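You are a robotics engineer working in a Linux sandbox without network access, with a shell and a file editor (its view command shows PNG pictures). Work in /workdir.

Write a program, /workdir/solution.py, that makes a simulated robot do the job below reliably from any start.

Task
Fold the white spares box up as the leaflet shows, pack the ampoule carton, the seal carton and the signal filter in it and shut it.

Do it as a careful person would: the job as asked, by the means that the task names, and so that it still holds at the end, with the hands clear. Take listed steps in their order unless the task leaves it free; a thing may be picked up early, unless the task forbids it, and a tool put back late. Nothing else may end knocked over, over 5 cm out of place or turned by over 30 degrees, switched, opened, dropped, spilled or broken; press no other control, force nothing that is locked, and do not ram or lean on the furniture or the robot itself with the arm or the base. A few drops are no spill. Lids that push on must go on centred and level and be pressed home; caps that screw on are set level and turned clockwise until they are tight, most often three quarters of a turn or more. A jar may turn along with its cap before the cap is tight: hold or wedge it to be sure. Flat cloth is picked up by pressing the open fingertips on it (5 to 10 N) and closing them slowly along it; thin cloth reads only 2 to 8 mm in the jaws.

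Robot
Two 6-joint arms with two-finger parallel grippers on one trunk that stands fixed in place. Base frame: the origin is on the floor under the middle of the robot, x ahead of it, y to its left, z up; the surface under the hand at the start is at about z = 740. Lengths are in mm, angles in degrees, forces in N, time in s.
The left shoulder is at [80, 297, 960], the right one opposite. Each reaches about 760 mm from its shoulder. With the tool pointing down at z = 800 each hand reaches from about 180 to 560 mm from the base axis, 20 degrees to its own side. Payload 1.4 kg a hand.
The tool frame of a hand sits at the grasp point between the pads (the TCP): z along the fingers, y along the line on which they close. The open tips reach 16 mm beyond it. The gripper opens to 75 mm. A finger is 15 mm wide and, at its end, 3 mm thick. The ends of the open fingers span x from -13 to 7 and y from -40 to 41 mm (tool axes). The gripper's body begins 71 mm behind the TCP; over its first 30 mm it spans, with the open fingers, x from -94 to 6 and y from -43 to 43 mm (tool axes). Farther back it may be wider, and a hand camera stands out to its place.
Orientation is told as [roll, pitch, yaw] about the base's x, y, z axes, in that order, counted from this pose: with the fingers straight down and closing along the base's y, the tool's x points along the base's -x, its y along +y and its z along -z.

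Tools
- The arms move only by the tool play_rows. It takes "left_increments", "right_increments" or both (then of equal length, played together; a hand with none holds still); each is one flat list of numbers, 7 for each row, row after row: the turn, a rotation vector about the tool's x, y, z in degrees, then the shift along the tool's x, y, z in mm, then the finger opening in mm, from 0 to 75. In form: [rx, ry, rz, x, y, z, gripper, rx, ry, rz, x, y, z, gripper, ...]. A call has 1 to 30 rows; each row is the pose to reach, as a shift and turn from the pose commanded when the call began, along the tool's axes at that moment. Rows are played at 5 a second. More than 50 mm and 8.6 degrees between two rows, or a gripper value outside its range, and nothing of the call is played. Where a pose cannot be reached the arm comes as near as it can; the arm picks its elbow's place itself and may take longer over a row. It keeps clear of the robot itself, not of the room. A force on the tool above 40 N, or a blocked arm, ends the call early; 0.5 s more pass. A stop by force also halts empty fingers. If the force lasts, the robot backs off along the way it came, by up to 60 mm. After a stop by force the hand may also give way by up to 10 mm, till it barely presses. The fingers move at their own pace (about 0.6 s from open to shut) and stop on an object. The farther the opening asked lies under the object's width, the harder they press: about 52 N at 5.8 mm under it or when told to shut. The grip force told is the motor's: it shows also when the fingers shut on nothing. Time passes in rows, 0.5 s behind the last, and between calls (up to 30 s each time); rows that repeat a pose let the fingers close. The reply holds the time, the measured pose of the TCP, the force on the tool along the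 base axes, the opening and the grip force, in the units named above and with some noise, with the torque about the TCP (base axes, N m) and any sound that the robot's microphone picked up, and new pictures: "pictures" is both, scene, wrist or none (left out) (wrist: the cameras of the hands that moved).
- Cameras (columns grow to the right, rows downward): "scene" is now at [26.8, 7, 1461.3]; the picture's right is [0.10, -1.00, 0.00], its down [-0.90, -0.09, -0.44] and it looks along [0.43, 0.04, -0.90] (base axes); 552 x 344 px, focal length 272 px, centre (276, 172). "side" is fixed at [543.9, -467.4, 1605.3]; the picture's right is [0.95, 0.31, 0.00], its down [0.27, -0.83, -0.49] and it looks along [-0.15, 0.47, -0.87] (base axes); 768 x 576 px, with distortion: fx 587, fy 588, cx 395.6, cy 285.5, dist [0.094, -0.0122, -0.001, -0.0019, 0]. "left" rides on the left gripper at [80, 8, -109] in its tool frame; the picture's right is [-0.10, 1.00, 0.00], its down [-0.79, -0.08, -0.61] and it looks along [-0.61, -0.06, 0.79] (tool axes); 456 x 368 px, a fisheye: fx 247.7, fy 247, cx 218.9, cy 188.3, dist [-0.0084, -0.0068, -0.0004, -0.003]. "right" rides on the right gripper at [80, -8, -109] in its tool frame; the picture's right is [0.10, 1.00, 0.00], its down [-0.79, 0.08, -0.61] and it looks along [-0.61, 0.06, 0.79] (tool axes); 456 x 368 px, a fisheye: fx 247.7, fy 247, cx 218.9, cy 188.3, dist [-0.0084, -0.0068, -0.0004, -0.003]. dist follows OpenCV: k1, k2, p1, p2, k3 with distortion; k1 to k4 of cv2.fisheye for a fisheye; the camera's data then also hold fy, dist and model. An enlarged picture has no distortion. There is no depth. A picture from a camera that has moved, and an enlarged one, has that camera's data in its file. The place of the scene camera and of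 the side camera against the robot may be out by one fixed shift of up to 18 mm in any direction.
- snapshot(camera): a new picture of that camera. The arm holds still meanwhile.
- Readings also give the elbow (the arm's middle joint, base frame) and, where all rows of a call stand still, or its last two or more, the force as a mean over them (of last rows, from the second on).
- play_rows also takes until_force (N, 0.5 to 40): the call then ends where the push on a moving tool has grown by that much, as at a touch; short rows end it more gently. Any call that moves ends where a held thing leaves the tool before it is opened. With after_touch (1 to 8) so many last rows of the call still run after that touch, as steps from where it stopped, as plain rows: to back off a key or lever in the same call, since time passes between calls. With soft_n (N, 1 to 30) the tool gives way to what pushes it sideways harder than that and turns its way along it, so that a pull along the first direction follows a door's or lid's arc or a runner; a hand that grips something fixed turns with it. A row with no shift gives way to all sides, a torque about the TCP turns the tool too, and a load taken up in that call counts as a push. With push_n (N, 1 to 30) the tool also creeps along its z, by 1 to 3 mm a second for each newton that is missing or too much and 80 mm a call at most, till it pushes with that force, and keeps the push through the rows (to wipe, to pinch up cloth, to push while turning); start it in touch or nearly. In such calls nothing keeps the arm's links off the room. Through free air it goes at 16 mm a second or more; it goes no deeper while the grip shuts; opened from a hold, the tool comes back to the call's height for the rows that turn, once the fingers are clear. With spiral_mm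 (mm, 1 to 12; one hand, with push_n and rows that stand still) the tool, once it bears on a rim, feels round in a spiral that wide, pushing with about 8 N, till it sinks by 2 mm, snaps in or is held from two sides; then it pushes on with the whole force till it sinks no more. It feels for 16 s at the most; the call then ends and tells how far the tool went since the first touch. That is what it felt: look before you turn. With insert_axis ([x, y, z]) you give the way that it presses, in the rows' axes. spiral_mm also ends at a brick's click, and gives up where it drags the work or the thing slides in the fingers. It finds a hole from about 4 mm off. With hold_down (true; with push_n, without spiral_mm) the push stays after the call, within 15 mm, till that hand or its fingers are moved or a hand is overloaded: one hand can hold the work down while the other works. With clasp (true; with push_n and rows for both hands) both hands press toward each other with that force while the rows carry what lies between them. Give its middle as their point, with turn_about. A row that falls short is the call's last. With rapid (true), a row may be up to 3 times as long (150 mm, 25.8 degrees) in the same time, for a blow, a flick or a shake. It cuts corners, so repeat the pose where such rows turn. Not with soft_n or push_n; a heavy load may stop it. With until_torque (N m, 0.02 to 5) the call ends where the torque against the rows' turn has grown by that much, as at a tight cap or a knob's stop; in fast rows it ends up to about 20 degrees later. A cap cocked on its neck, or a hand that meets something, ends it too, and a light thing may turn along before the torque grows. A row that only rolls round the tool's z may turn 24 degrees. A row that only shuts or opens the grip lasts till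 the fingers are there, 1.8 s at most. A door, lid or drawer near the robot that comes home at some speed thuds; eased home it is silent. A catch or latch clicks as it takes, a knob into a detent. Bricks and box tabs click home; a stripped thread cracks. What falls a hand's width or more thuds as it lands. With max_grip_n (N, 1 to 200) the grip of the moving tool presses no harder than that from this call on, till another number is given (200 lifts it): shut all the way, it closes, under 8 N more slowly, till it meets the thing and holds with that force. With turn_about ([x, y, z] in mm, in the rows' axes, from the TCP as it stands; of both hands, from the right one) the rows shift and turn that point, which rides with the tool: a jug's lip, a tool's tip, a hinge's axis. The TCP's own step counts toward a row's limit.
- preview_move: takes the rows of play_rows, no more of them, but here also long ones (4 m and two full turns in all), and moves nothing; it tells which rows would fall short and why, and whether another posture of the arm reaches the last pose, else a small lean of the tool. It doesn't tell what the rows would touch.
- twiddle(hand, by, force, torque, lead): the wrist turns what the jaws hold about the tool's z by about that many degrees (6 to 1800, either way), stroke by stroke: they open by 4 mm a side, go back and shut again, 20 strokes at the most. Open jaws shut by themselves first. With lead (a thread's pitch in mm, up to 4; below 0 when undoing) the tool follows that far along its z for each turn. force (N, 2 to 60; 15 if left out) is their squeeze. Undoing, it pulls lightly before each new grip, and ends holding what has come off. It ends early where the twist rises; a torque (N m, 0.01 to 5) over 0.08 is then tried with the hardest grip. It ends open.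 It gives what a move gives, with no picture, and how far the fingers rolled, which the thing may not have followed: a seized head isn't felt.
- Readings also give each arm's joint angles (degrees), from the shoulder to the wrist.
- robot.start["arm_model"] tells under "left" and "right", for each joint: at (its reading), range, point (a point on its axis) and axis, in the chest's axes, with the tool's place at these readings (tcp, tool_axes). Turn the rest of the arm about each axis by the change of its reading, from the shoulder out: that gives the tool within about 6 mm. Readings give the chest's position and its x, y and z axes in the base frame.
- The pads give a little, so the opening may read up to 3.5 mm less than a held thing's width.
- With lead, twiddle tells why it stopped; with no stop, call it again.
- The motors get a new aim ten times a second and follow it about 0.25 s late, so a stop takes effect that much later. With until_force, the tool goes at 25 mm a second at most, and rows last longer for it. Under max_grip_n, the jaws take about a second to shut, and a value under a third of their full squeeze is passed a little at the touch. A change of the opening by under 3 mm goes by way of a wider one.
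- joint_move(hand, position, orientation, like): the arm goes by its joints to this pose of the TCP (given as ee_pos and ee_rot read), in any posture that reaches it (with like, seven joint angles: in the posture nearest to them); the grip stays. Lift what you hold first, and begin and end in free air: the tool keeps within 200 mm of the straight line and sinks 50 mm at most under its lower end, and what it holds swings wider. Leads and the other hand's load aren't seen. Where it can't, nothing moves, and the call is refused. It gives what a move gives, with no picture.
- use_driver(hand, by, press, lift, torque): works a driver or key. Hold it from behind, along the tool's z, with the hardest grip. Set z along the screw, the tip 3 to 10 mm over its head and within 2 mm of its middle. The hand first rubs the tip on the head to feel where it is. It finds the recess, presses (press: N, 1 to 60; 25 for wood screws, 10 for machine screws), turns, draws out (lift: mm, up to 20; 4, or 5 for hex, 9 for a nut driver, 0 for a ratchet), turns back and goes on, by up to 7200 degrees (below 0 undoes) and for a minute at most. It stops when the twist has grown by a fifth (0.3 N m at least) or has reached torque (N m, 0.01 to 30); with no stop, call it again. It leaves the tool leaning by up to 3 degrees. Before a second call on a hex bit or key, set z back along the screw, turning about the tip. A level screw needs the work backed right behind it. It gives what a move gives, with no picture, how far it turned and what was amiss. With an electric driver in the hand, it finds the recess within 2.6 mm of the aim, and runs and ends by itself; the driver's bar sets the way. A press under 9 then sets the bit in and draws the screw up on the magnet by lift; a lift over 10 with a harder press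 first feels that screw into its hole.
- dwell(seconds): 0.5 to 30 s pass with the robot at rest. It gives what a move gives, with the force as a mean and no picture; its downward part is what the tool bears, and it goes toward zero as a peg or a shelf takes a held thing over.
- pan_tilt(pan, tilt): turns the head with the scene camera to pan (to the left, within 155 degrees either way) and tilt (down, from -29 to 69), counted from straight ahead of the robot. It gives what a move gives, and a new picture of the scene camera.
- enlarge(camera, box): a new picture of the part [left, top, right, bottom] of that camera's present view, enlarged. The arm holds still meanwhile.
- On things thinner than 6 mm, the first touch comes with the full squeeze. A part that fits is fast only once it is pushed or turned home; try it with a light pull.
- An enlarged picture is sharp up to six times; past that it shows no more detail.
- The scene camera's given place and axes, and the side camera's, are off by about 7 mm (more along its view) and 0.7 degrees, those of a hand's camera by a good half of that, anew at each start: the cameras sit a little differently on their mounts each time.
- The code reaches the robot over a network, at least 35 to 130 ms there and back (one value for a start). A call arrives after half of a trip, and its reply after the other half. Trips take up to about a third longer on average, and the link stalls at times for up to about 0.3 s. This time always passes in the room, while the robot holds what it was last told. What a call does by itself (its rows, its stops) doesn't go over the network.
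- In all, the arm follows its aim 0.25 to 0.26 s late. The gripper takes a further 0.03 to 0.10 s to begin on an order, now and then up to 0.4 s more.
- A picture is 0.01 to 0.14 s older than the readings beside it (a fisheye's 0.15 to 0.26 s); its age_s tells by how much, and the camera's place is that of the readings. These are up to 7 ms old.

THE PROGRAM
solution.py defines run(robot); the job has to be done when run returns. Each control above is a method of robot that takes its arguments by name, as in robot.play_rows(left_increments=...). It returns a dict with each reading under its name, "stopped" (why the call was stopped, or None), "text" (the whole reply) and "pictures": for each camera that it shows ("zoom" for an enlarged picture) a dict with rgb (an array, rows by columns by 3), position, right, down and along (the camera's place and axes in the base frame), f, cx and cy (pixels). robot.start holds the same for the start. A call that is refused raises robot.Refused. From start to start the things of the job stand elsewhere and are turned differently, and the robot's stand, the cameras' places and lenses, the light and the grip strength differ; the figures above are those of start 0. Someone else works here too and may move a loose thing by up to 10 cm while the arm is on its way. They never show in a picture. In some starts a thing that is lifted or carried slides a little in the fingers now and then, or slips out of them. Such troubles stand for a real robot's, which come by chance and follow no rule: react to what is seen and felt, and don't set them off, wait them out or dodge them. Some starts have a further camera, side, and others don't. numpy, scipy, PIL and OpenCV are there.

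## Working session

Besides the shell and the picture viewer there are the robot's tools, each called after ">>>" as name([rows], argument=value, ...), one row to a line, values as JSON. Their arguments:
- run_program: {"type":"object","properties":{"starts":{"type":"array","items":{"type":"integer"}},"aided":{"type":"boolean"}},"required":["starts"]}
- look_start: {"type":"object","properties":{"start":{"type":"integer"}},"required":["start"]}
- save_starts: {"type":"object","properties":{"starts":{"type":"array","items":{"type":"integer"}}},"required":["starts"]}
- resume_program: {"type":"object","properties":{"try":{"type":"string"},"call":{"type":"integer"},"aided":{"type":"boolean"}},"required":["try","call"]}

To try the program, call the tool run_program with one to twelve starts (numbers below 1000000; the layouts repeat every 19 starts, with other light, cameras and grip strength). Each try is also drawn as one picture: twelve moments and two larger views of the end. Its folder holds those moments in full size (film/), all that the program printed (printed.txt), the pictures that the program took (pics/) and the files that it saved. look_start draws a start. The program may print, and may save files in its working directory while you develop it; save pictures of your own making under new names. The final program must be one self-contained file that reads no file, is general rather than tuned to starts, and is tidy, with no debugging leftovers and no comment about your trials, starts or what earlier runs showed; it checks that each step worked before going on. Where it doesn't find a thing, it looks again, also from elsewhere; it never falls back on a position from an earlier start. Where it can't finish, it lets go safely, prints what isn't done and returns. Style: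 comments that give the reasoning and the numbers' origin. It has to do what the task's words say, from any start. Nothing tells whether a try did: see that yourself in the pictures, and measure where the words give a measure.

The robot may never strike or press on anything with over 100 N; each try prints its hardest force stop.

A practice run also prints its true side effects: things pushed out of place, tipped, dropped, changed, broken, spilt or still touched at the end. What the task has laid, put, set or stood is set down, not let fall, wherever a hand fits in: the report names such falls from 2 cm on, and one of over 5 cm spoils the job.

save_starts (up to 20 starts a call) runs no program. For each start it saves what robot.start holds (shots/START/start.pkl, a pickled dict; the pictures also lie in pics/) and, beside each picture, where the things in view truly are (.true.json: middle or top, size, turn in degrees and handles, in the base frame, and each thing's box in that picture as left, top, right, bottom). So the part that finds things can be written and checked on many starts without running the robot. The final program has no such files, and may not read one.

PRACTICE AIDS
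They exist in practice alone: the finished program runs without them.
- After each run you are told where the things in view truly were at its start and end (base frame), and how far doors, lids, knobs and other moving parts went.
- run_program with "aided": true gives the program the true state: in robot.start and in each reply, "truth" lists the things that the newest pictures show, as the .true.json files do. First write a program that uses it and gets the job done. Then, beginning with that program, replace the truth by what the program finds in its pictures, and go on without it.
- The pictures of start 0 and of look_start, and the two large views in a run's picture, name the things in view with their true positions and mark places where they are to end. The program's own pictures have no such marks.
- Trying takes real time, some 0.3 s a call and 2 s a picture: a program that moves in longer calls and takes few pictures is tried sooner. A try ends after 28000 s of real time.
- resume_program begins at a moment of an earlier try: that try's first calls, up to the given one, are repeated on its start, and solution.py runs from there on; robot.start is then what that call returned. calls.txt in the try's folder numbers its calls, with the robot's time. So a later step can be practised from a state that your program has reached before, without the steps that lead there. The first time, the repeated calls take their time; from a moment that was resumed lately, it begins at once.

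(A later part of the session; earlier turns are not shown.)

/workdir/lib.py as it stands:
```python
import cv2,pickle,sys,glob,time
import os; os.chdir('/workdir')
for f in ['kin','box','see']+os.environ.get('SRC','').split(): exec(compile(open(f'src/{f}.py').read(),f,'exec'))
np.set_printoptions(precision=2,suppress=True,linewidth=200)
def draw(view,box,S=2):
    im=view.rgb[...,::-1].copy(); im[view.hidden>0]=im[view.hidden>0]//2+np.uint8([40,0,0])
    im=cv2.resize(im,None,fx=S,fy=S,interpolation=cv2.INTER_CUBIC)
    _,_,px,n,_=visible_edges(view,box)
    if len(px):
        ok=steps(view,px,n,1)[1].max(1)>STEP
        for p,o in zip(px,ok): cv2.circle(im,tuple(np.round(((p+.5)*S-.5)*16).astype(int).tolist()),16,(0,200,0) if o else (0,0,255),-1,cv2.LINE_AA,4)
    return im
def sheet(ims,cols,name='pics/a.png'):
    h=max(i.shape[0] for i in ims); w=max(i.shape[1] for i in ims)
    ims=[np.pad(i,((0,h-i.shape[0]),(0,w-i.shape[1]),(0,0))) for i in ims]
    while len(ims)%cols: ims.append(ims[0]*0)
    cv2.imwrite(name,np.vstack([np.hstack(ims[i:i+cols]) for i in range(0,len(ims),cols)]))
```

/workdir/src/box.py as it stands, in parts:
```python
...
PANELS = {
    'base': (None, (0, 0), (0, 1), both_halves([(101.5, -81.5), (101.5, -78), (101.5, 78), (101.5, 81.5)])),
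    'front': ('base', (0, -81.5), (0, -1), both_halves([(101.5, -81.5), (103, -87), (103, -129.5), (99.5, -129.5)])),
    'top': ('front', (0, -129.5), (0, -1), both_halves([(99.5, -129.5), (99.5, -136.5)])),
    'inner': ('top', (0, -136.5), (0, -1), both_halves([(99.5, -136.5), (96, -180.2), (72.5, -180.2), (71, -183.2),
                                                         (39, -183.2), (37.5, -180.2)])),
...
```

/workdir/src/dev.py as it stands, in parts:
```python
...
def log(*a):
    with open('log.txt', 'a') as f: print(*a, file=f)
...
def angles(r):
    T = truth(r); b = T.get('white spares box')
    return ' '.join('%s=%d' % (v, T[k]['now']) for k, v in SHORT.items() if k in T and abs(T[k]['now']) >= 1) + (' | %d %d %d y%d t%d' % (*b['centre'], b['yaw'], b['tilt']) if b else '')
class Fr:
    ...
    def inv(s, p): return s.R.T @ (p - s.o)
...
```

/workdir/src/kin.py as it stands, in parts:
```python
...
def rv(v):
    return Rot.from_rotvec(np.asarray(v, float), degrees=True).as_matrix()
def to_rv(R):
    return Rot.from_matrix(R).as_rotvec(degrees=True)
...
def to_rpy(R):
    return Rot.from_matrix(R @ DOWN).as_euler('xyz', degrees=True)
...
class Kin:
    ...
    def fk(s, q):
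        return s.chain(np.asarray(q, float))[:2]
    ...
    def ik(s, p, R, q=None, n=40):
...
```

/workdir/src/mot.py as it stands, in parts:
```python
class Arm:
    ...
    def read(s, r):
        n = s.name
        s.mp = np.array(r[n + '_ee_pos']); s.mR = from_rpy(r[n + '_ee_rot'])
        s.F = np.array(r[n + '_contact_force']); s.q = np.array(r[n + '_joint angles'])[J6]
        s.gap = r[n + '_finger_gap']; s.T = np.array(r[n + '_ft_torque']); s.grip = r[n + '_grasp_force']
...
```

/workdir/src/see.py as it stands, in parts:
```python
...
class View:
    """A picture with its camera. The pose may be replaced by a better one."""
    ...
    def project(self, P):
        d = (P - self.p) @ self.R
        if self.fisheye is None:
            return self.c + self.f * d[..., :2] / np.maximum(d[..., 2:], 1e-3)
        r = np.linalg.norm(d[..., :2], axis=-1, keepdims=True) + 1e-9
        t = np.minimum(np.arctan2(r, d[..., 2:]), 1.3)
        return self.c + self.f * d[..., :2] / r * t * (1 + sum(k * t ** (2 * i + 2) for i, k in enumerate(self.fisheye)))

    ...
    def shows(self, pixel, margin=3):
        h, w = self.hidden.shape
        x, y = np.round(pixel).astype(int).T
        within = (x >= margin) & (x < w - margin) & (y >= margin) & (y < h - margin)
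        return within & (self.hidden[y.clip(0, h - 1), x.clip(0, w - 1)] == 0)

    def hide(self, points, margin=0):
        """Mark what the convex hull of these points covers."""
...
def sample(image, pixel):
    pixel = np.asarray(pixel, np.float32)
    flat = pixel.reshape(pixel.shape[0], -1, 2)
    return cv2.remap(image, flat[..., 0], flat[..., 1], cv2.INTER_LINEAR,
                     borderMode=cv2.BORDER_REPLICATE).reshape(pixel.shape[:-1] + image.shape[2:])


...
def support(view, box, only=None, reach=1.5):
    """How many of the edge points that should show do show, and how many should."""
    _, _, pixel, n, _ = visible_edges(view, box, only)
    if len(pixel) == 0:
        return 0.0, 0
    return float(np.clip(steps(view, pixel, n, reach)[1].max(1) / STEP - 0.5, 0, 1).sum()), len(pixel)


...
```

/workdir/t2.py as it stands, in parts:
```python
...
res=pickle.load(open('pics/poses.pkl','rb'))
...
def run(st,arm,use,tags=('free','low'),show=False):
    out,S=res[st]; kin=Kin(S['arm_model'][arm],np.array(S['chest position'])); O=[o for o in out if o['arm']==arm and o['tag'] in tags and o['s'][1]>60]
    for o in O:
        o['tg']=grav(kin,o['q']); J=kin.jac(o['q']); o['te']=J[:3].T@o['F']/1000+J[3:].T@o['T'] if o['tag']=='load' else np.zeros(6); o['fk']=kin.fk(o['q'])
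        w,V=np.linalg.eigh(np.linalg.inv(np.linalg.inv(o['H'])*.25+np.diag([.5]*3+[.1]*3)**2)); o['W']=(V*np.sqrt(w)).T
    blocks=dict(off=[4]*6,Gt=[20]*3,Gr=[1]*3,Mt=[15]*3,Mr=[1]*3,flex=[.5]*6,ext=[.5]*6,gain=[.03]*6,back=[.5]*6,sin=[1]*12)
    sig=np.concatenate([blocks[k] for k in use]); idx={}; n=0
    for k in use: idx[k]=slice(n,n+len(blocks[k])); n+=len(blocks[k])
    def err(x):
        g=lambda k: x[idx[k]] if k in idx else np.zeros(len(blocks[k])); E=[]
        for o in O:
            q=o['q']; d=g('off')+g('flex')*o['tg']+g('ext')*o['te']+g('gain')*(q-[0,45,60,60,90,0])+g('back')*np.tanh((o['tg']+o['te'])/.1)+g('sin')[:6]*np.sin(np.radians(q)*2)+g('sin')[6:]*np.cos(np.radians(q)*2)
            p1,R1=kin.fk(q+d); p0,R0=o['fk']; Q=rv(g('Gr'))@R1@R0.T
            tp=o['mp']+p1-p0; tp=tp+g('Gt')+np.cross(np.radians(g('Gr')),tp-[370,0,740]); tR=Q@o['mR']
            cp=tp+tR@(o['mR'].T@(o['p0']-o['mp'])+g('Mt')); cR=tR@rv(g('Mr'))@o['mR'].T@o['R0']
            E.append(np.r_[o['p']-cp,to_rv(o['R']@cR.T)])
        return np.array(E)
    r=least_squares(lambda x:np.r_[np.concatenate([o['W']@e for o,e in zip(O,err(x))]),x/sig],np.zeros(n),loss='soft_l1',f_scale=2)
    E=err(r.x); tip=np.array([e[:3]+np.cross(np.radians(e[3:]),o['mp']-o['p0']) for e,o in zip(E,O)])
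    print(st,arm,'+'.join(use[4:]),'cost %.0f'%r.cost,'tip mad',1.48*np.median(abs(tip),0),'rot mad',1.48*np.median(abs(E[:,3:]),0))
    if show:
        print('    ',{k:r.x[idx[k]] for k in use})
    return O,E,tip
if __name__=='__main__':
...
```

```bash
cd /workdir; cat > t3.py <<'E'
__name__='x'
exec(open('t2.py').read())
b=['off','Gt','Mt','Mr','Gr','flex']
for st in res:
    for arm in ('left','right'):
        O,E,tip=run(st,arm,b,tags=('free','low','load'))
        O,E,tip=run(st,arm,b+['ext'],tags=('free','low','load'),show=True)
        if st==16:
          for o,e,t in zip(O,E,tip):
            if o['tag']!='free':
                # tip height by the picture: nominal mount only
                tp=o['p']+o['R']@o['R0'].T@(o['mp']+o['mR']@[0,0,16]-o['p0'])
                print('   ',o['tag'],to_rpy(o['mR']).round(),'N %.0f'%o['F'][2],t,e[3:],'z %.1f'%tp[2],o['te'])
E
python3 t3.py | sed 's/array//g; s/  */ /g' | cut -c1-330
```

```text
16 left Gr+flex cost 278 tip mad [0.87 0.8 1.08] rot mad [0.17 0.23 0.19]
16 left Gr+flex+ext cost 143 tip mad [0.73 0.75 0.58] rot mad [0.12 0.25 0.16]
 {'off': ([-0.5 , 1.16, -0.16, 1.36, -2.05, -4.18]), 'Gt': ([13. , -1.09, 7.34]), 'Mt': ([ 5.28, 1.38, -3.42]), 'Mr': ([ 0.44, -0.01, 0.05]), 'Gr': ([-0.06, -1.2 , 0.01]), 'flex': ([ 0. , 0.01, 0.11, 0.49, 1.18, -0.13]), 'ext': ([ 0.06, 0.08, -0.02, 0.44, 0.47, 0.56])}
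 low [-0. -0. 0.] N -0 [-0.24 0.5 0.54] [0. 0.12 0.1 ] z 765.8 [0. 0. 0. 0. 0. 0.]
 load [0. 0. 0.] N 6 [-0.77 0.67 0.25] [0.12 0.37 0.02] z 747.1 [ 0.25 -2.24 -1.41 -0.03 -0.23 0.05]
 load [0. 0. 0.] N 23 [-0.95 0.21 0.15] [0.02 0.4 0.01] z 747.3 [-0.27 -8.2 -4.35 0.43 -0.25 0.02]
 low [25. -0. 0.] N 0 [ 0.31 -0.53 0.23] [-0.06 -0.01 -0.04] z 765.0 [0. 0. 0. 0. 0. 0.]
 load [24. -0. 0.] N 6 [-0.44 0.37 0.69] [ 0.32 0.22 -0.12] z 748.0 [ 0.26 -2.24 -1.21 0.19 0.1 -0.07]
 load [24. -0. 1.] N 23 [ 0.62 -0.5 -0.67] [ 0.05 -0.03 -0.03] z 747.6 [-0.1 -7.74 -2.61 2.17 0.94 -0.43]
 low [-25. -0. 0.] N 1 [-0.18 0.75 0.13] [-0.01 -0.01 0.28] z 763.4 [0. 0. 0. 0. 0. 0.]
 load [-24. -0. 0.] N 7 [-0.22 -0.47 0.39] [-0.07 -0. 0.06] z 746.9 [ 0.04 -2.11 -1.02 0.2 -0.53 0.21]
 load [-24. 0. -0.] N 23 [0.19 0.46 0.24] [ 0.18 -0.01 0.06] z 746.7 [-0.14 -7.81 -3.9 0.32 -1.84 0.41]
 low [ 25. -0. -90.] N 1 [ 0.37 -0.11 -0.7 ] [-0.27 0.14 -0.16] z 758.2 [0. 0. 0. 0. 0. 0.]
 load [ 25. -0. -90.] N 11 [-0.31 0.68 -0.88] [ 0.07 0.3 -0.12] z 747.2 [-0.08 -3.55 -2. -0.47 0.82 -0.18]
 load [ 24. -0. -90.] N 26 [ 2.54 -0.38 1.9 ] [-0.17 -0.25 0.1 ] z 746.5 [ 0.05 -8.21 -4.45 -1.08 1.78 -0.38]
 low [-20. 0. -90.] N 0 [-1.38 -0.3 0.09] [-0.08 -0.17 0. ] z 762.3 [0. 0. 0. 0. 0. 0.]
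 load [-20. -0. -90.] N 6 [-0.8 0.21 -0.07] [-0.04 -0.18 0.02] z 746.4 [ 0.24 -2.06 -0.56 0.78 -0.02 0.13]
 load [-20. -0. -90.] N 22 [-0.9 -0.69 -0.77] [-0.13 0.01 -0.07] z 746.2 [-0.05 -7.98 -3.19 1.93 0.36 0.35]
16 right Gr+flex cost 240 tip mad [0.89 1.35 0.89] rot mad [0.21 0.28 0.18]
16 right Gr+flex+ext cost 201 tip mad [0.83 1.29 0.97] rot mad [0.16 0.26 0.19]
 {'off': ([ 0.33, -0.22, -0.35, -5.86, 0.5 , -1.82]), 'Gt': ([-19.67, 1.95, 6.37]), 'Mt': ([-1.71, 0.95, 0.2 ]), 'Mr': ([-0.13, 0.51, -0.11]), 'Gr': ([ 0.22, -0.8 , -0.04]), 'flex': ([-0. , 0.04, 0.16, 0.38, 0.84, -0.14]), 'ext': ([ 0.03, 0.02, -0.01, 0.15, 0.35, 1.08])}
 low [ 0. -0. -0.] N 1 [-0.86 -0.25 0.56] [-0.25 -0.07 -0.07] z 760.3 [0. 0. 0. 0. 0. 0.]
 load [-0. 0. 0.] N 8 [-0.63 -1.12 -0.33] [-0.19 0.01 0.25] z 742.8 [ 0.33 -3.69 -2.37 -0.25 -0.38 0.12]
 load [-1. -0. 0.] N 26 [ 0.1 0.52 -0.69] [ 0.14 -0.03 0.08] z 743.0 [-0.22 -9.87 -4.31 1.14 -0.59 -0.02]
 low [25. -0. -0.] N 2 [-0.23 -0.99 0.51] [-0.16 -0.05 -0.09] z 763.3 [0. 0. 0. 0. 0. 0.]
 load [24. -0. -0.] N 8 [-1.03 0.12 0.65] [-0.03 0.11 0.11] z 744.8 [ 0.02 -2.82 -1.4 -0.02 -0.6 0.14]
 load [23. 0. -0.] N 25 [-0.24 -0.03 -0.01] [0.09 0.17 0.08] z 744.2 [-0.31 -8.86 -4.25 0.11 -1.9 0.34]
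 low [-25. -0. 0.] N 0 [ 0.15 -2.91 -1.03] [ 0.31 -0.17 0.66] z 751.5 [0. 0. 0. 0. 0. 0.]
 load [-24. -0. 0.] N 11 [ 0.33 -3.71 -0.99] [ 0.08 -0.25 0.64] z 742.0 [ 0.3 -3.77 -0.97 1.41 0.04 -0.18]
 load [-24. 0. -0.] N 27 [ 1.29 -3.44 -1.22] [ 0.04 -0.51 0.63] z 742.0 [ -0.22 -10.4 -3.78 2.68 0.65 -0.38]
 low [-20. -0. 90.] N 2 [ 0.82 -1.59 0.93] [-0.19 0.2 -0.1 ] z 767.3 [0. 0. 0. 0. 0. 0.]
 load [-18. 0. 90.] N 6 [ 1.3 -0.88 0.31] [ 0.02 0.21 -0.18] z 743.6 [ 0.02 -2.14 -1.02 -0.03 0.41 -0.1 ]
 load [-18. 1. 90.] N 25 [ 0.22 2.94 -0.56] [ 0.86 0.05 -0.04] z 743.3 [-0.13 -8.47 -3.66 0.16 1.81 -0.2 ]
6 left Gr+flex cost 248 tip mad [0.91 0.87 0.51] rot mad [0.25 0.22 0.18]
6 left Gr+flex+ext cost 147 tip mad [0.95 0.75 0.7 ] rot mad [0.16 0.24 0.14]
 {'off': ([-0.23, 0.97, -0.45, -0.16, -1.74, -2.73]), 'Gt': ([6.88, 0.78, 5.3 ]), 'Mt': ([-2.6 , 3.91, 3.12]), 'Mr': ([-0.07, 0.07, 0.2 ]), 'Gr': ([ 0.08, -0.97, -0.04]), 'flex': ([-0. , 0.01, 0.14, 0.42, 0.98, 0.01]), 'ext': ([ 0.08, 0.06, -0.02, 0.37, 0.48, 0.46])}
6 right Gr+flex cost 173 tip mad [0.88 0.88 1.09] rot mad [0.18 0.2 0.11]
6 right Gr+flex+ext cost 104 tip mad [0.76 0.89 0.88] rot mad [0.14 0.18 0.11]
 {'off': ([-0.72, -1.02, 0.51, -0.04, -1.6 , 1.07]), 'Gt': ([ 1.53, 0.77, -0.14]), 'Mt': ([-3.46, -1.95, 4.35]), 'Mr': ([0.11, 0.72, 0.22]), 'Gr': ([-0.25, -0.59, 0.01]), 'flex': ([-0. , 0.08, 0.03, 0.71, 1.04, -0.07]), 'ext': ([-0.02, 0.04, 0.05, 0.15, 0.39, 0.39])}
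12 left Gr+flex cost 277 tip mad [0.89 1.17 0.67] rot mad [0.21 0.28 0.25]
12 left Gr+flex+ext cost 184 tip mad [0.99 1.1 0.67] rot mad [0.14 0.24 0.22]
 {'off': ([-0.01, 0.95, -0.24, 0.34, -0.81, 2.58]), 'Gt': ([11.52, 0.98, 8.41]), 'Mt': ([-0.21, -1.75, 0.85]), 'Mr': ([-0.42, -0.39, -0.1 ]), 'Gr': ([-0.08, -1.44, 0.17]), 'flex': ([ 0. , 0.02, 0.21, 0.44, 1.26, -0.29]), 'ext': ([0.16, 0.06, 0.02, 0.37, 0.52, 0.5 ])}
12 right Gr+flex cost 229 tip mad [0.87 0.96 1.21] rot mad [0.28 0.26 0.16]
12 right Gr+flex+ext cost 127 tip mad [0.85 0.95 1.05] rot mad [0.16 0.21 0.17]
 {'off': ([-0.86, -0.77, -0.24, 2.26, -0.75, 0.21]), 'Gt': ([11.34, 0.36, -2.39]), 'Mt': ([-3.29, 0.44, -4.98]), 'Mr': ([0.4 , 0.09, 0.11]), 'Gr': ([-0.19, -0.95, 0.12]), 'flex': ([-0. , 0.06, 0.14, 0.72, 0.45, -0.28]), 'ext': ([-0.19, 0.07, 0.01, 0.05, 0.4 , 0.35])}
```

```bash
cd /workdir; cat > t3.py <<'E'
__name__='x'
exec(open('t2.py').read())
for st in res:
    out,S=res[st]; Z=pickle.load(open(f'runs/030_start{st}/cal.pkl','rb'))['out']
    for arm in ('left','right'):
        kin=Kin(S['arm_model'][arm],np.array(S['chest position']))
        O=[d for d in Z if d.get('arm')==arm and d['tag'] in('free','low')]
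        e=np.array([np.r_[kin.fk(o['q'])[0]-o['mp'],to_rv(kin.fk(o['q'])[1]@o['mR'].T)] for o in O])
        t=np.array([np.r_[o['mp']-o['p'],to_rv(o['mR']@o['R'].T)] for o in O])
        dq=np.array([o['q']-kin.ik(o['p']+kin.fk(o['q'])[0]-o['mp'],kin.fk(o['q'])[1]@o['mR'].T@o['R'],o['q'])[0] for o in O])
        print(st,arm,'fk-read',e.mean(0),e.std(0),'\n   track',t.mean(0),t.std(0),'\n   dq',dq.mean(0),dq.std(0),abs(dq).max(0))
        m=[o['mR'].T@(o['pic']['position']-o['mp']) for o in O]; print('   mount',np.mean(m,0),np.std(m,0),np.mean([to_rv(o['mR'].T@View(o['pic']).R) for o in O],0))
E
python3 t3.py | sed 's/array//g; s/  */ /g' | cut -c1-330
```

```text
16 left fk-read [ 0.04 0.16 0.13 0.01 -0.01 0. ] [0.23 0.21 0.2 0.04 0.05 0.05] 
 track [ 0.27 -0.2 0.21 -0.02 -0.04 0.06] [1.24 1.33 1.81 0.28 0.4 0.26] 
 dq [-0. -0.01 -0.04 -0.01 0.02 0.07] [0.16 0.38 0.24 0.31 0.24 0.19] [0.43 0.63 0.53 0.69 0.51 0.51]
 mount [ 80.32 7.68 -109.3 ] [0.24 0.39 0.2 ] [-28.43 -31.43 91.76]
16 right fk-read [ 0.06 0.09 0.07 0.01 0. -0.02] [0.2 0.22 0.17 0.05 0.05 0.04] 
 track [-0.14 0.42 0.34 0.08 -0.01 0.03] [1.27 1.4 1.74 0.39 0.34 0.19] 
 dq [ 0.04 -0.11 0.08 -0.07 -0.04 0.01] [0.11 0.33 0.28 0.41 0.35 0.16] [0.33 0.65 0.76 1.14 0.97 0.34]
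 mount [ 79.94 -7.89 -108.97] [0.31 0.25 0.22] [-30.53 -27.77 81.1 ]
6 left fk-read [-0.23 -0.12 0.02 -0.01 0.01 -0. ] [0.25 0.23 0.23 0.05 0.06 0.04] 
 track [ 0.26 -0.17 0.24 -0.06 -0.01 0. ] [0.97 1.24 1.86 0.3 0.35 0.21] 
 dq [-0.02 -0.03 -0.02 -0.01 -0.04 -0.02] [0.13 0.39 0.27 0.39 0.21 0.17] [0.29 0.78 0.85 0.71 0.43 0.4 ]
 mount [ 80.36 7.88 -109.26] [0.27 0.34 0.18] [-28.48 -31.38 91.74]
6 right fk-read [-0.08 -0.18 0. -0.01 -0.01 0.01] [0.22 0.32 0.24 0.05 0.05 0.05] 
 track [ 0.29 0.05 0.23 0.01 -0.01 -0.01] [0.78 0.98 1.99 0.32 0.26 0.21] 
 dq [-0.02 -0.04 -0.03 0.02 -0.01 -0.02] [0.12 0.41 0.3 0.28 0.28 0.18] [0.32 0.69 0.63 0.75 0.41 0.4 ]
 mount [ 80.23 -8.03 -109.08] [0.32 0.26 0.21] [-30.57 -27.73 81.06]
12 left fk-read [ 0.04 -0.3 0.04 0.02 -0.02 0. ] [0.21 0.24 0.27 0.05 0.05 0.05] 
 track [ 0.39 -0.43 0.25 -0.09 -0.03 0.01] [1.23 1.28 1.79 0.35 0.38 0.18] 
 dq [ 0.01 -0.03 -0.03 -0.04 -0.06 0.02] [0.13 0.42 0.41 0.38 0.29 0.21] [0.21 1.05 1.39 1.03 0.85 0.5 ]
 mount [ 80. 7.92 -109.3 ] [0.25 0.29 0.15] [-28.5 -31.34 91.73]
12 right fk-read [-0.03 -0.29 -0.09 -0. 0.01 -0. ] [0.34 0.17 0.23 0.04 0.06 0.06] 
 track [-0.25 0.08 -0.25 -0. 0.08 -0.02] [0.81 1.36 2.12 0.43 0.34 0.28] 
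 dq [ 0.01 0.03 0.02 -0.01 -0.03 0.03] [0.12 0.38 0.23 0.32 0.32 0.25] [0.31 0.8 0.58 0.83 0.97 0.55]
 mount [ 80.27 -7.7 -109.14] [0.23 0.25 0.13] [-30.59 -27.74 81.06]
```

```bash
cd /workdir
cat > t3.py <<'E'
__name__='x'
src=open('t2.py').read().replace("return O,E,tip","return O,E,tip,{k:r.x[idx[k]] for k in use}").replace("    print(st,arm,'+'","    (st,arm,'+'")
exec(src)
b=['off','Gt','Mt','Mr','Gr','flex']
for st in res:
    Z=pickle.load(open(f'runs/030_start{st}/cal.pkl','rb'))['out']
    for arm in ('left','right'):
        O,E,tip,X=run(st,arm,b+['ext'],tags=('free','low','load'))
        zs=[]
        for o in O:
            if o['tag']=='load':
                tR=o['R']@o['R0'].T@o['mR']@rv(-X['Mr']); tp=o['p']+tR@(o['mR'].T@(o['mp']-o['p0'])-X['Mt']+[0,0,16]); zs.append(tp[2]-743)
        print(st,arm,X['Mt'],X['Mr'],np.array(zs))
        for d in Z:
            if d['tag']=='tips' and d['arm']==arm and d['gap']>30:
                v=View(d['pic']); v.p=d['mR'].T@(v.p-d['mp'])+X['Mt']; v.R=rv(X['Mr'])@d['mR'].T@v.R
                y,z=np.meshgrid(np.arange(-55,55,.1),np.arange(0,30,.1)); im=sample(v.rgb[...,1].astype('f4'),v.project(np.dstack([y*0+6,y,z])))
                dark=im<(np.percentile(im,5)+np.percentile(im,70))/2; o=[]
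                for s in(-1,1):
                    m=dark&(abs(y-s*d['gap']/2)<9); w=m.sum(1)*.1; k=np.argmax(w<1.5); o+=[y[0][m[k-15]].mean()-s*d['gap']/2,z[k,0],w[k-15]]
                print('     gap',d['gap'],np.array(o))
E
python3 t3.py | sed 's/array//g; s/  */ /g' | cut -c1-330
```

```text
16 left [ 5.28 1.38 -3.42] [ 0.44 -0.01 0.05] [ 0.31 0.55 1.35 0.95 0.87 0.67 0.69 -0. 0.47 0.28]
 gap 75.0 [-1.7 15.9 3.7 5.5 17.7 3.9]
 gap 39.9 [-1.5 15.8 3.6 4.75 17. 5.4 ]
16 right [-1.71 0.95 0.2 ] [-0.13 0.51 -0.11] [0.57 0.77 1.95 1.32 0.3 0.26 1.95 1.66]
 gap 75.1 [-1.5 15.8 3.6 0.1 14.6 3.6]
 gap 39.9 [-7.85 29.6 2.3 -6.9 21.5 3.2 ]
6 left [-2.6 3.91 3.12] [-0.07 0.07 0.2 ] [ 0.05 -0.41 -0.25 -0.46 0.15 -0.35 0.3 -0.02 0.71 0.44]
 gap 75.0 [-1.2 16. 3.7 2.09 16.3 5. ]
 gap 40.1 [-0.7 15.5 3.6 7.45 19.9 3.1 ]
6 right [-3.46 -1.95 4.35] [0.11 0.72 0.22] [-0.85 -1.07 1.1 0.97 0.79 0.17]
 gap 74.9 [-4.05 0. 9.9 5.16 16.2 3.4 ]
 gap 40.3 [-2.25 15.1 3.3 0.05 14.9 3.5 ]
12 left [-0.21 -1.75 0.85] [-0.42 -0.39 -0.1 ] [0.46 0.64 0.35 0.28 1.11 0.82 0.86 0.33 0.98 0.74]
 gap 75.0 [-0.2 14. 3.7 1.65 15.1 3.6 ]
 gap 40.2 [-0.45 14.6 3.6 7.25 22.6 3.4 ]
12 right [-3.29 0.44 -4.98] [0.4 0.09 0.11] [-1.81 -1.2 -0.29 -0.42 0.98 0.67]
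 gap 74.8 [-0.85 14.5 3.6 1.1 14.4 3.7 ]
 gap 40.0 [-1.05 14.4 3.4 1.2 14.5 3.5 ]
```

```bash
cd /workdir; mkdir -p old; cp src/*.py old/; cp t2.py old/; cat > src/kin.py <<'E'
"""Fold the white spares box, pack it and shut it."""
from dataclasses import dataclass, field, replace

import cv2
import numpy as np
from scipy.optimize import least_squares
from scipy.spatial.transform import Rotation as Rot

UP = np.array([0.0, 0.0, 1.0])
DOWN = np.diag([-1.0, 1.0, -1.0])        # the tool's axes with the fingers down and no yaw


class Trouble(Exception):
    """A step did not work."""


def rv(v):
    """The rotation matrix of a rotation vector in degrees."""
    return Rot.from_rotvec(np.array(v, float), degrees=True).as_matrix()


def to_rv(R):
    return Rot.from_matrix(R).as_rotvec(degrees=True)


def unit(v):
    v = np.asarray(v, float)
    return v / np.linalg.norm(v)


def sin(degrees):
    return np.sin(np.radians(degrees))


def cos(degrees):
    return np.cos(np.radians(degrees))


def cross(a, b):
    """np.cross for rows of three, without its overhead."""
    return a[..., [1, 2, 0]] * b[..., [2, 0, 1]] - a[..., [2, 0, 1]] * b[..., [1, 2, 0]]


def tool_axes(z, x):
    """The tool's axes from the way the fingers point and, roughly, the side that the hand camera is on."""
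    z = unit(z)
    x = unit(x - z * np.dot(x, z))
    return np.column_stack([x, np.cross(z, x), z])
E
cat > src/arm.py <<'E'


# ---------------------------------------------------------------- the arms
JOINTS = [0, 1, 3, 4, 5, 6]                         # the third of the seven readings is no joint
STIFFNESS = np.array([80.0, 80, 80, 12, 10, 10])    # N m/rad, from pressing on the table: command against reading
FLEX = np.array([0.05, 0.05, 0.1, 0.45, 0.5, 0.45])  # degrees per N m that a joint bends without its motor reading it
TIP = np.array([0.0, 0.0, 16.0])                    # the fingers' end, in the tool frame
# What is unknown of an arm, and by how much: joint zeros, further flex under its own weight, shift and turn of its
# foot, shift and turn of its camera.
UNKNOWN = np.array([1, 1.5, 1, 4, 4, 4] + [0.01, 0.05, 0.1, 0.3, 0.4, 0.01] + [25, 25, 10, 0.5, 1.2, 1] + [4] * 3 + [0.5] * 3)
WORK = np.array([370.0, 0.0, TABLE])                # the foot's turn is counted about the middle of the work


@dataclass
class Pose:
    """Where a hand truly is to be, and the force that it is to exert there at the tool point `at`."""
    p: np.ndarray
    R: np.ndarray
    gap: float
    push: np.ndarray = field(default_factory=lambda: np.zeros(3))
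    at: np.ndarray = field(default_factory=lambda: TIP)

    def but(self, **changes):
        return replace(self, **changes)

    def raised(self, height):
        return replace(self, p=self.p + height * UP, push=np.zeros(3))

    def toward(self, other, t):
        """Part of the way to another pose. The fingers go at once: they take small steps badly."""
        return Pose(self.p + t * (other.p - self.p), rv(t * to_rv(other.R @ self.R.T)) @ self.R, other.gap,
                    self.push + t * (other.push - self.push), self.at + t * (other.at - self.at))


def touching(point, R, gap, at=TIP, push=(0, 0, 0)):
    """The pose that has the tool point `at` on this point."""
    at = np.array(at, float)
    return Pose(point - R @ at, R, gap, np.array(push, float), at)


def finger_points(gap, side):
    """Corners of one finger in the tool frame: 3 mm thick at its end, widening toward the gripper's body."""
    return np.array([(x, side * (gap / 2 + y), z) for x, y, z in [
        (6, 0, 16), (6, 3.5, 16), (-7, 0, 16), (-7, 3.5, 16), (6, 0, -70), (6, 24, -70), (-94, 0, -60), (-94, 22, -70)]])


def block(xs, ys, zs):
    return np.array([(x, y, z) for x in xs for y in ys for z in zs], float)


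BODY = block((6, -94), (-63, 63), (-71, -160))      # as wide as the robot's own guard takes it to be
LENS = block((65, 95), (-23, 23), (-94, -124))


class Arm:
    """One arm: its kinematics, its errors as the hand camera shows them, its readings and its aim."""

    def __init__(self, name, start):
        model, chest = start['arm_model'][name], np.array(start['chest position'])
        self.name, self.side = name, 1 if name == 'left' else -1
        self.q0, self.limits = np.array(model['at'])[JOINTS], np.array(model['range'])[JOINTS]
        self.points = np.array(model['point'])[JOINTS] + chest
        self.axes = np.array([unit(model['axis'][j]) for j in JOINTS])
        self.p0, self.R0 = model['tcp'] + chest, Rot.from_matrix(np.array(model['tool_axes']).T).as_matrix()
        self.skew = [np.cross(np.eye(3), axis) for axis in self.axes]
        self.error = np.zeros(len(UNKNOWN))
        self.q = self.q0
        self.read(start)
        self.sent = self.told                       # the commanded pose, in the robot's own reckoning
        self.goal, self.trim, self.in_step = Pose(self.p, self.R, 75), np.zeros(3), False
        view = View(start['pictures'][name])
        self.mount = (view.p - self.told[0]) @ self.told[1], self.told[1].T @ view.R

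    def chain(self, q):
        """The tool's place and axes, and each joint's point and axis, at these joint angles."""
        R, t, points, axes = np.eye(3), np.zeros(3), [], []
        for K, axis, point, d in zip(self.skew, self.axes, self.points, np.radians(q - self.q0)):
            points.append(R @ point + t)
            axes.append(R @ axis)
            Q = np.eye(3) + np.sin(d) * K + (1 - np.cos(d)) * K @ K
            t, R = t + R @ (point - Q @ point), R @ Q
        return R @ self.p0 + t, R @ self.R0, np.array(points), np.array(axes)

    def solve(self, p, R, q):
        """Joint angles for a pose, from those given, and how far (mm) they miss it."""
        for _ in range(30):
            p1, R1, points, axes = self.chain(q)
            miss = np.r_[p - p1, 200 * np.radians(to_rv(R @ R1.T))]
            if np.linalg.norm(miss) < 0.05:
                break
            J = np.vstack([cross(axes, p1 - points).T, 200 * axes.T])
            step = np.degrees(np.linalg.solve(J.T @ J + 25 * np.eye(6), J.T @ miss))
            q = np.clip(q + step * min(1, 25 / np.abs(step).max()), *self.limits.T)
        return q, np.linalg.norm(miss)

    def guess(self, pose):
        """Joint angles near those for a pose: elbow up, and the wrist's roll within a half turn of straight."""
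        bearing = np.degrees(np.arctan2(*(pose.p - self.points[0])[1::-1]))
        yaw = np.degrees(np.arctan2(*(pose.R[:, 1])[1::-1])) - 90
        return np.array([-bearing, 45, 70, 65, 90, np.clip((yaw - bearing + 180) % 360 - 180, -118, 118)])

    def torques(self, q, force, at):
        """What a force on the tool point `at` does to the joints, and what the arm's own weight does (N m)."""
        p, R, points, axes = self.chain(q)
        masses = [(1, (points[1] + points[2]) / 2, 15), (2, (points[2] + points[3]) / 2, 12), (3, points[4], 6),
                  (5, p + R @ [-30, 0, -100], 9)]   # last joint that bears it, place, weight in N: rough guesses do
        weight = sum(-cross(axes, place - points)[:, 2] * newtons * (np.arange(6) <= last) for last, place, newtons in masses)
        return cross(axes, p + R @ at - points) @ force / 1000, weight / 1000

    def truly(self, q, load, weight, error):
        """The tool's true pose at these readings."""
        p, R, _, _ = self.chain(q + error[:6] + error[6:12] * weight + FLEX * (weight + load))
        turn = rv(error[15:18])
        return WORK + turn @ (p - WORK) + error[12:15], turn @ R

    def camera(self, p, R, error):
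        return p + R @ (self.mount[0] + error[18:21]), R @ rv(error[21:24]) @ self.mount[1]

    def joints(self, pose, q=None):
        """The joint command that brings about a pose and its push, and how far it misses."""
        turn = rv(self.error[15:18])
        p = WORK + turn.T @ (pose.p - WORK - self.error[12:15])
        q, miss = self.solve(p, turn.T @ pose.R, self.guess(pose) if q is None else q)
        load, weight = self.torques(q, -pose.push, pose.at)
        return q - self.error[:6] - self.error[6:12] * weight - FLEX * (weight + load) - np.degrees(load / STIFFNESS), miss

    def read(self, reply):
        key = self.name + '_'
        self.told = np.array(reply[key + 'ee_pos']), Rot.from_euler('xyz', reply[key + 'ee_rot'], degrees=True).as_matrix() @ DOWN
        self.q, _ = self.solve(*self.told, np.array(reply[key + 'joint angles'])[JOINTS])
        self.force, self.gap, self.grip = np.array(reply[key + 'contact_force']), reply[key + 'finger_gap'], reply[key + 'grasp_force']
        self.load, self.weight = self.torques(self.q, self.force, np.zeros(3))
        self.load += self.chain(self.q)[3] @ reply[key + 'ft_torque']
        self.p, self.R = self.truly(self.q, self.load, self.weight, self.error)

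    def point(self, at):
        return self.p + np.asarray(at, float) @ self.R.T

    def calibrate(self, sightings):
        """Fit the arm's errors to where its camera truly was: (joints, weight, place, axes, information) each."""
        # The model is good to about half a millimetre and 0.15 degrees, however good a picture is.
        floor = np.diag([0.5] * 3 + [0.15] * 3) ** 2
        scales = [np.linalg.cholesky(np.linalg.inv(np.linalg.inv(s[4] + 1e-3 * np.eye(6)) / 4 + floor)).T for s in sightings]

        def misses(error):
            out = [error / UNKNOWN]
            for (q, weight, p, R, _), scale in zip(sightings, scales):
                p1, R1 = self.camera(*self.truly(q, 0, weight, error), error)
                out.append(scale @ np.r_[p - p1, to_rv(R @ R1.T)])
            return np.concatenate(out)

        result = least_squares(misses, self.error, loss='soft_l1', f_scale=2, x_scale=UNKNOWN, ftol=1e-3)
        self.error = result.x
        self.p, self.R = self.truly(self.q, self.load, self.weight, self.error)
        self.goal = Pose(self.p, self.R, self.goal.gap)
        return np.sqrt(np.mean(result.fun[len(UNKNOWN):].reshape(-1, 6) ** 2, 1))

    def park(self):
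        """Beside the table's near corner, out of the scene camera's view of it."""
        return Pose(np.array([250.0, 520 * self.side, 930]), DOWN, self.goal.gap)


class Rig:
    """The robot, moved by true poses."""

    def __init__(self, robot):
        self.robot = robot
        self.arms = [Arm(name, robot.start) for name in ('left', 'right')]

    def call(self, control, **arguments):
        reply = getattr(self.robot, control)(**arguments)
        if 'clock' in reply:
            for arm in self.arms:
                arm.read(reply)
        return reply

    def other(self, arm):
        return self.arms[arm is self.arms[0]]

    def play(self, paths, **options):
        """Play a row for each pose, of one arm or of both together. Tells whether the rows ran to their end."""
        count = max(map(len, paths.values()))
        commands = {}
        for arm, path in paths.items():
            q, commands[arm] = arm.q, [Pose(*arm.sent, arm.goal.gap)]
            for pose in path + path[-1:] * (count - len(path)):
                q, _ = arm.joints(pose.but(p=pose.p + arm.trim), q)
                commands[arm].append(Pose(*arm.chain(q)[:2], pose.gap))
            arm.goal = path[-1]
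        rows = {arm: [] for arm in paths}
        for i in range(count):      # a row may be 50 mm and 8.6 degrees long
            pairs = {arm: path[i:i + 2] for arm, path in commands.items()}
            parts = 1 + int(max(max(np.linalg.norm(b.p - a.p) / 49, np.linalg.norm(to_rv(b.R @ a.R.T)) / 8.5) for a, b in pairs.values()))
            for arm, (a, b) in pairs.items():
                rows[arm] += [a.toward(b, (k + 1) / parts) for k in range(parts)]
        for first in range(0, max(map(len, rows.values())), 30):
            arguments = {}
            for arm in paths:
                p, R = arm.sent
                part = rows[arm][first:first + 30]
                arguments[arm.name + '_increments'] = [float(x) for row in part for x in (*to_rv(R.T @ row.R), *(row.p - p) @ R, row.gap)]
                arm.sent = part[-1].p, part[-1].R
            reply = self.call('play_rows', **arguments, **options)
            if reply['stopped'] or 'out of reach' in reply['text']:
                for arm in paths:
                    arm.sent, arm.goal, arm.in_step = arm.told, Pose(arm.p, arm.R, arm.goal.gap), False
                return False
        return True

    @staticmethod
    def line(start, *poses, speed=120, spin=40):
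        """Rows, five a second, that go through these poses at this speed (mm/s) and spin (degrees/s)."""
        rows = []
        for a, b in zip((start,) + poses, poses):
            count = int(max(np.linalg.norm(b.p - a.p) / speed, np.linalg.norm(to_rv(b.R @ a.R.T)) / spin) * 5 - 1e-6) + 1
            rows += [a.toward(b, (k + 1) / count) for k in range(count)]
        return rows

    def go(self, arm, *poses, speed=120, spin=40, **options):
        return self.play({arm: self.line(arm.goal, *poses, speed=speed, spin=spin)}, **options)

    def must(self, arm, *poses, **options):
        if not self.go(arm, *poses, **options):
            raise Trouble('the %s hand was stopped on its way' % arm.name)

    def settle(self, arm):
        """Friction leaves the hand a millimetre or three short; aim that much farther from now on."""
        arm.trim = arm.trim + np.clip(arm.goal.p - arm.p, -4, 4)

    def travel(self, arm, pose, height=TABLE + 130):
        """Up to a clear height, across, and down to a pose in free air."""
        arm.trim = np.zeros(3)
        start, end = arm.goal.raised(max(0, height - arm.goal.p[2])), pose.raised(max(0, height - pose.p[2]))
        rows = self.line(arm.goal, start, speed=200)
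        if not arm.in_step:     # after a stop the commanded pose is unknown, and only a joint move sets it anew
            self.play({arm: rows})
            arm.sent, rows = arm.told, []
            self.call('joint_move', hand=arm.name, position=arm.told[0].tolist(), like=np.insert(arm.q, 2, 0).tolist(),
                      orientation=Rot.from_matrix(arm.told[1] @ DOWN).as_euler('xyz', degrees=True).tolist())
            arm.in_step = True
        # The hand turns as its joints would, so that the wrist never has to pass its stop.
        (q0, _), (q1, _) = arm.joints(start, arm.q), arm.joints(end)
        ways = [start.toward(end, t).but(R=arm.truly(q0 + t * (q1 - q0), 0, 0, arm.error)[1]) for t in (0.25, 0.5, 0.75)]
        rows += self.line(start, *ways, end, speed=230, spin=42) + self.line(end, pose, speed=200)
        if not self.play({arm: rows}, max_grip_n=200):
            raise Trouble('the %s hand was stopped on its way' % arm.name)

    def cover(self, view, arm, margin):
        """Mark what an arm hides in a view."""
        for side in (-1, 1):
            view.hide(arm.point(finger_points(arm.gap, side)), margin)
        view.hide(arm.point(block((6, -30, -94), (-46, 46), (-71, -100))), margin)
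        if np.linalg.norm(view.p - arm.point(arm.mount[0])) > 30:
            view.hide(arm.point(np.r_[LENS, block((0, -75), (-30, 30), (-100, -200))]), margin)
            points = arm.chain(arm.q)[2]
            for a, b in zip(points[1:4], points[2:5]):
                view.hide(np.r_[a + block(*[(-50, 50)] * 3), b + block(*[(-50, 50)] * 3)], margin)

    def hand_view(self, arm, margin=5):
        """A picture of a hand's camera, placed by the calibrated arm."""
        self.call('dwell', seconds=0.5)     # a fisheye's picture is up to a quarter of a second old
        view = View(self.call('snapshot', camera=arm.name)['pictures'][arm.name])
        view.p, view.R = arm.camera(arm.p, arm.R, arm.error)
        for each in self.arms:
            self.cover(view, each, margin)
        return view
E
cat > src/find.py <<'E'


# ---------------------------------------------------------------- finding things in the scene picture
GRID = 3.0       # mm per cell of the table's map
MAP = np.dstack(np.meshgrid(np.arange(60, 800, GRID), np.arange(-680, 680, GRID), [TABLE], indexing='ij')).reshape(-1, 454, 3)


def colours(view, points):
    """At these points: the brightness, and how blue the colour is against red (both as logarithms)."""
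    rgb = np.log(sample(cv2.GaussianBlur(view.rgb.astype(np.float32), (0, 0), 0.7), view.project(points)) + 6)
    return rgb.mean(-1), rgb[..., 2] - rgb[..., 0]


def blank_guesses(view):
    """Places of the flat blank, best first: white within its outline and not white just outside."""
    bright, blue = colours(view, MAP + CARD * UP)
    shown = view.shows(view.project(MAP.reshape(-1, 3))).reshape(bright.shape)
    middle = shown & (abs(MAP[..., 1]) < 450) & (MAP[..., 0] > 230) & (MAP[..., 0] < 520)   # table and blank, little else
    white = bright + blue
    dull, full = np.percentile(white[middle], [30, 85])
    white = np.where(shown, np.clip((white - dull) / (full - dull), 0, 1) - 0.5, 0).astype(np.float32)
    white = cv2.copyMakeBorder(white, *[100] * 4, cv2.BORDER_CONSTANT, value=0)
    guesses = []
    for yaw in range(0, 360, 3):
        shape = np.zeros((201, 201), np.uint8)
        for _, _, _, outline in PANELS.values():
            cells = (np.array(outline) - [0, 70]) @ rv([0, 0, yaw])[:2, :2].T / GRID + 100
            cv2.fillPoly(shape, [np.round(cells[:, ::-1]).astype(np.int32)], 1)
        rim = cv2.dilate(shape, np.ones((11, 11), np.uint8)) - shape
        score = cv2.matchTemplate(white, (shape / shape.sum() - rim / rim.sum()).astype(np.float32), cv2.TM_CCORR)
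        i, j = np.unravel_index(score.argmax(), score.shape)
        guesses.append((score[i, j], Box(*(MAP[i, j] - rv([0, 0, yaw]) @ [0, 70, 0])[:2], yaw)))
    peaks = [g for k, g in enumerate(guesses) if g[0] >= max(guesses[k - 1][0], guesses[(k + 1) % len(guesses)][0])]
    return [box for _, box in sorted(peaks, key=lambda g: -g[0])[:4]]


def find_blank(view):
    """The flat blank in a scene picture, or None. The camera's pose is corrected by it."""
    p, R = view.p, view.R
    for box in blank_guesses(view):
        view.p, view.R = p, R
        fit(view, box, camera=(12, 0.7), place=(30, 5), reaches=(6, 5, 4, 3, 2, 2))
        shown, due = support(view, box, reach=0.5)
        if due > 200 and shown > 0.8 * due:
            return box
    view.p, view.R = p, R
    return None
E
sed -i "s/for f in \['kin','box','see'\]/for f in ['kin','box','see','arm','find']/" lib.py
cat > t.py <<'E'
exec(open('lib.py').read())
import json
for s in range(19):
    st=pickle.load(open(f'shots/{s}/start.pkl','rb')); v=View(st['pictures']['scene']); t=time.time()
    class R: start=st
    rig=Rig(R)
    for a in rig.arms: rig.cover(v,a,3)
    b=find_blank(v); T=[x for x in json.load(open(f'shots/{s}/pics/000_scene.true.json'))['things'] if x['name']=='white spares box']
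    print(s,b and (b.o[:2],round(b.yaw,1),support(v,b,reach=.5)),T and (T[0]['centre'],T[0]['yaw']),'%.1f'%(time.time()-t))
a=rig.arms[0]; t=time.time(); print(a.joints(Pose(np.array([400,100,760.]),rv([0,0,-90])@DOWN,0)),time.time()-t, a.guess(Pose(np.array([400,100,760.]),rv([0,0,-90])@DOWN,0)))
E
python3 t.py
```

```text
0 (array([393.49, 134.63]), np.float64(-171.5), (351.96197509765625, 354)) ([404.0, 127.0, 741.0], -171.0) 0.5
1 None ([321.0, 76.0, 741.0], -28.0) 0.7
2 None ([283.0, 9.0, 741.0], -16.0) 0.7
3 None ([276.0, 56.0, 741.0], 0.0) 0.8
4 (array([ 388.6 , -163.83]), np.float64(-15.4), (245.92208862304688, 247)) ([382.0, -148.0, 741.0], -15.0) 0.5
5 None ([307.0, -70.0, 741.0], -6.0) 0.8
6 (array([370.02, -38.86]), np.float64(-2.6), (318.0703125, 323)) ([373.0, -38.0, 741.0], -3.0) 0.5
7 None ([303.0, 63.0, 741.0], 8.0) 0.8
8 (array([384.1 , -25.82]), np.float64(5.2), (281.8147277832031, 285)) ([378.0, -17.0, 741.0], 5.0) 0.5
9 (array([414.45, -73.69]), np.float64(-17.0), (216.5782470703125, 220)) ([421.0, -63.0, 741.0], -18.0) 0.6
10 (array([ 422.83, -146.62]), np.float64(-12.2), (240.4785919189453, 243)) ([428.0, -128.0, 741.0], -12.0) 0.5
11 (array([424.25, -78.74]), np.float64(4.3), (238.53395080566406, 242)) ([419.0, -66.0, 741.0], 4.0) 0.6
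12 (array([407.51,  15.37]), np.float64(9.6), (355.2344970703125, 359)) ([413.0, 0.0, 741.0], 9.0) 0.5
13 (array([440.89,  13.77]), np.float64(15.4), (330.27703857421875, 332)) ([441.0, 20.0, 741.0], 15.0) 0.5
14 (array([309.24, -82.42]), np.float64(-11.8), (311.44647216796875, 384)) ([310.0, -78.0, 741.0], -12.0) 0.5
15 None ([334.0, -111.0, 741.0], 21.0) 0.8
16 (array([385.71, -65.14]), np.float64(-2.1), (454.8916320800781, 459)) ([379.0, -60.0, 741.0], -2.0) 0.5
17 (array([427.58,  10.57]), np.float64(29.0), (295.632080078125, 304)) ([435.0, 1.0, 741.0], 29.0) 0.5
18 (array([ 373.26, -108.35]), np.float64(26.1), (270.9549560546875, 330)) ([370.0, -124.0, 741.0], 26.0) 0.5
(array([ 35.64,  45.59,  91.62,  41.72,  90.05, -54.35]), np.float64(0.004133771499372086)) 0.001186370849609375 [ 30.43  45.    70.    65.    90.   -59.57]
```

```bash
cd /workdir; cat > t.py <<'E'
exec(open('lib.py').read())
ims=[]
for s in (1,3,7,15):
    st=pickle.load(open(f'shots/{s}/start.pkl','rb')); v=View(st['pictures']['scene'])
    class R: start=st
    rig=Rig(R)
    for a in rig.arms: rig.cover(v,a,3)
    v.hide(block((0,160),(-380,380),(835,)),2)
    b=find_blank(v); print(b and support(v,b)); ims.append(draw(v,b or blank_guesses(v)[0],1.6))
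sheet(ims,2)
E
python3 t.py
```

```text
(286.33868408203125, 300)
(222.53048706054688, 223)
(283.9586181640625, 295)
(224.8196563720703, 230)
```

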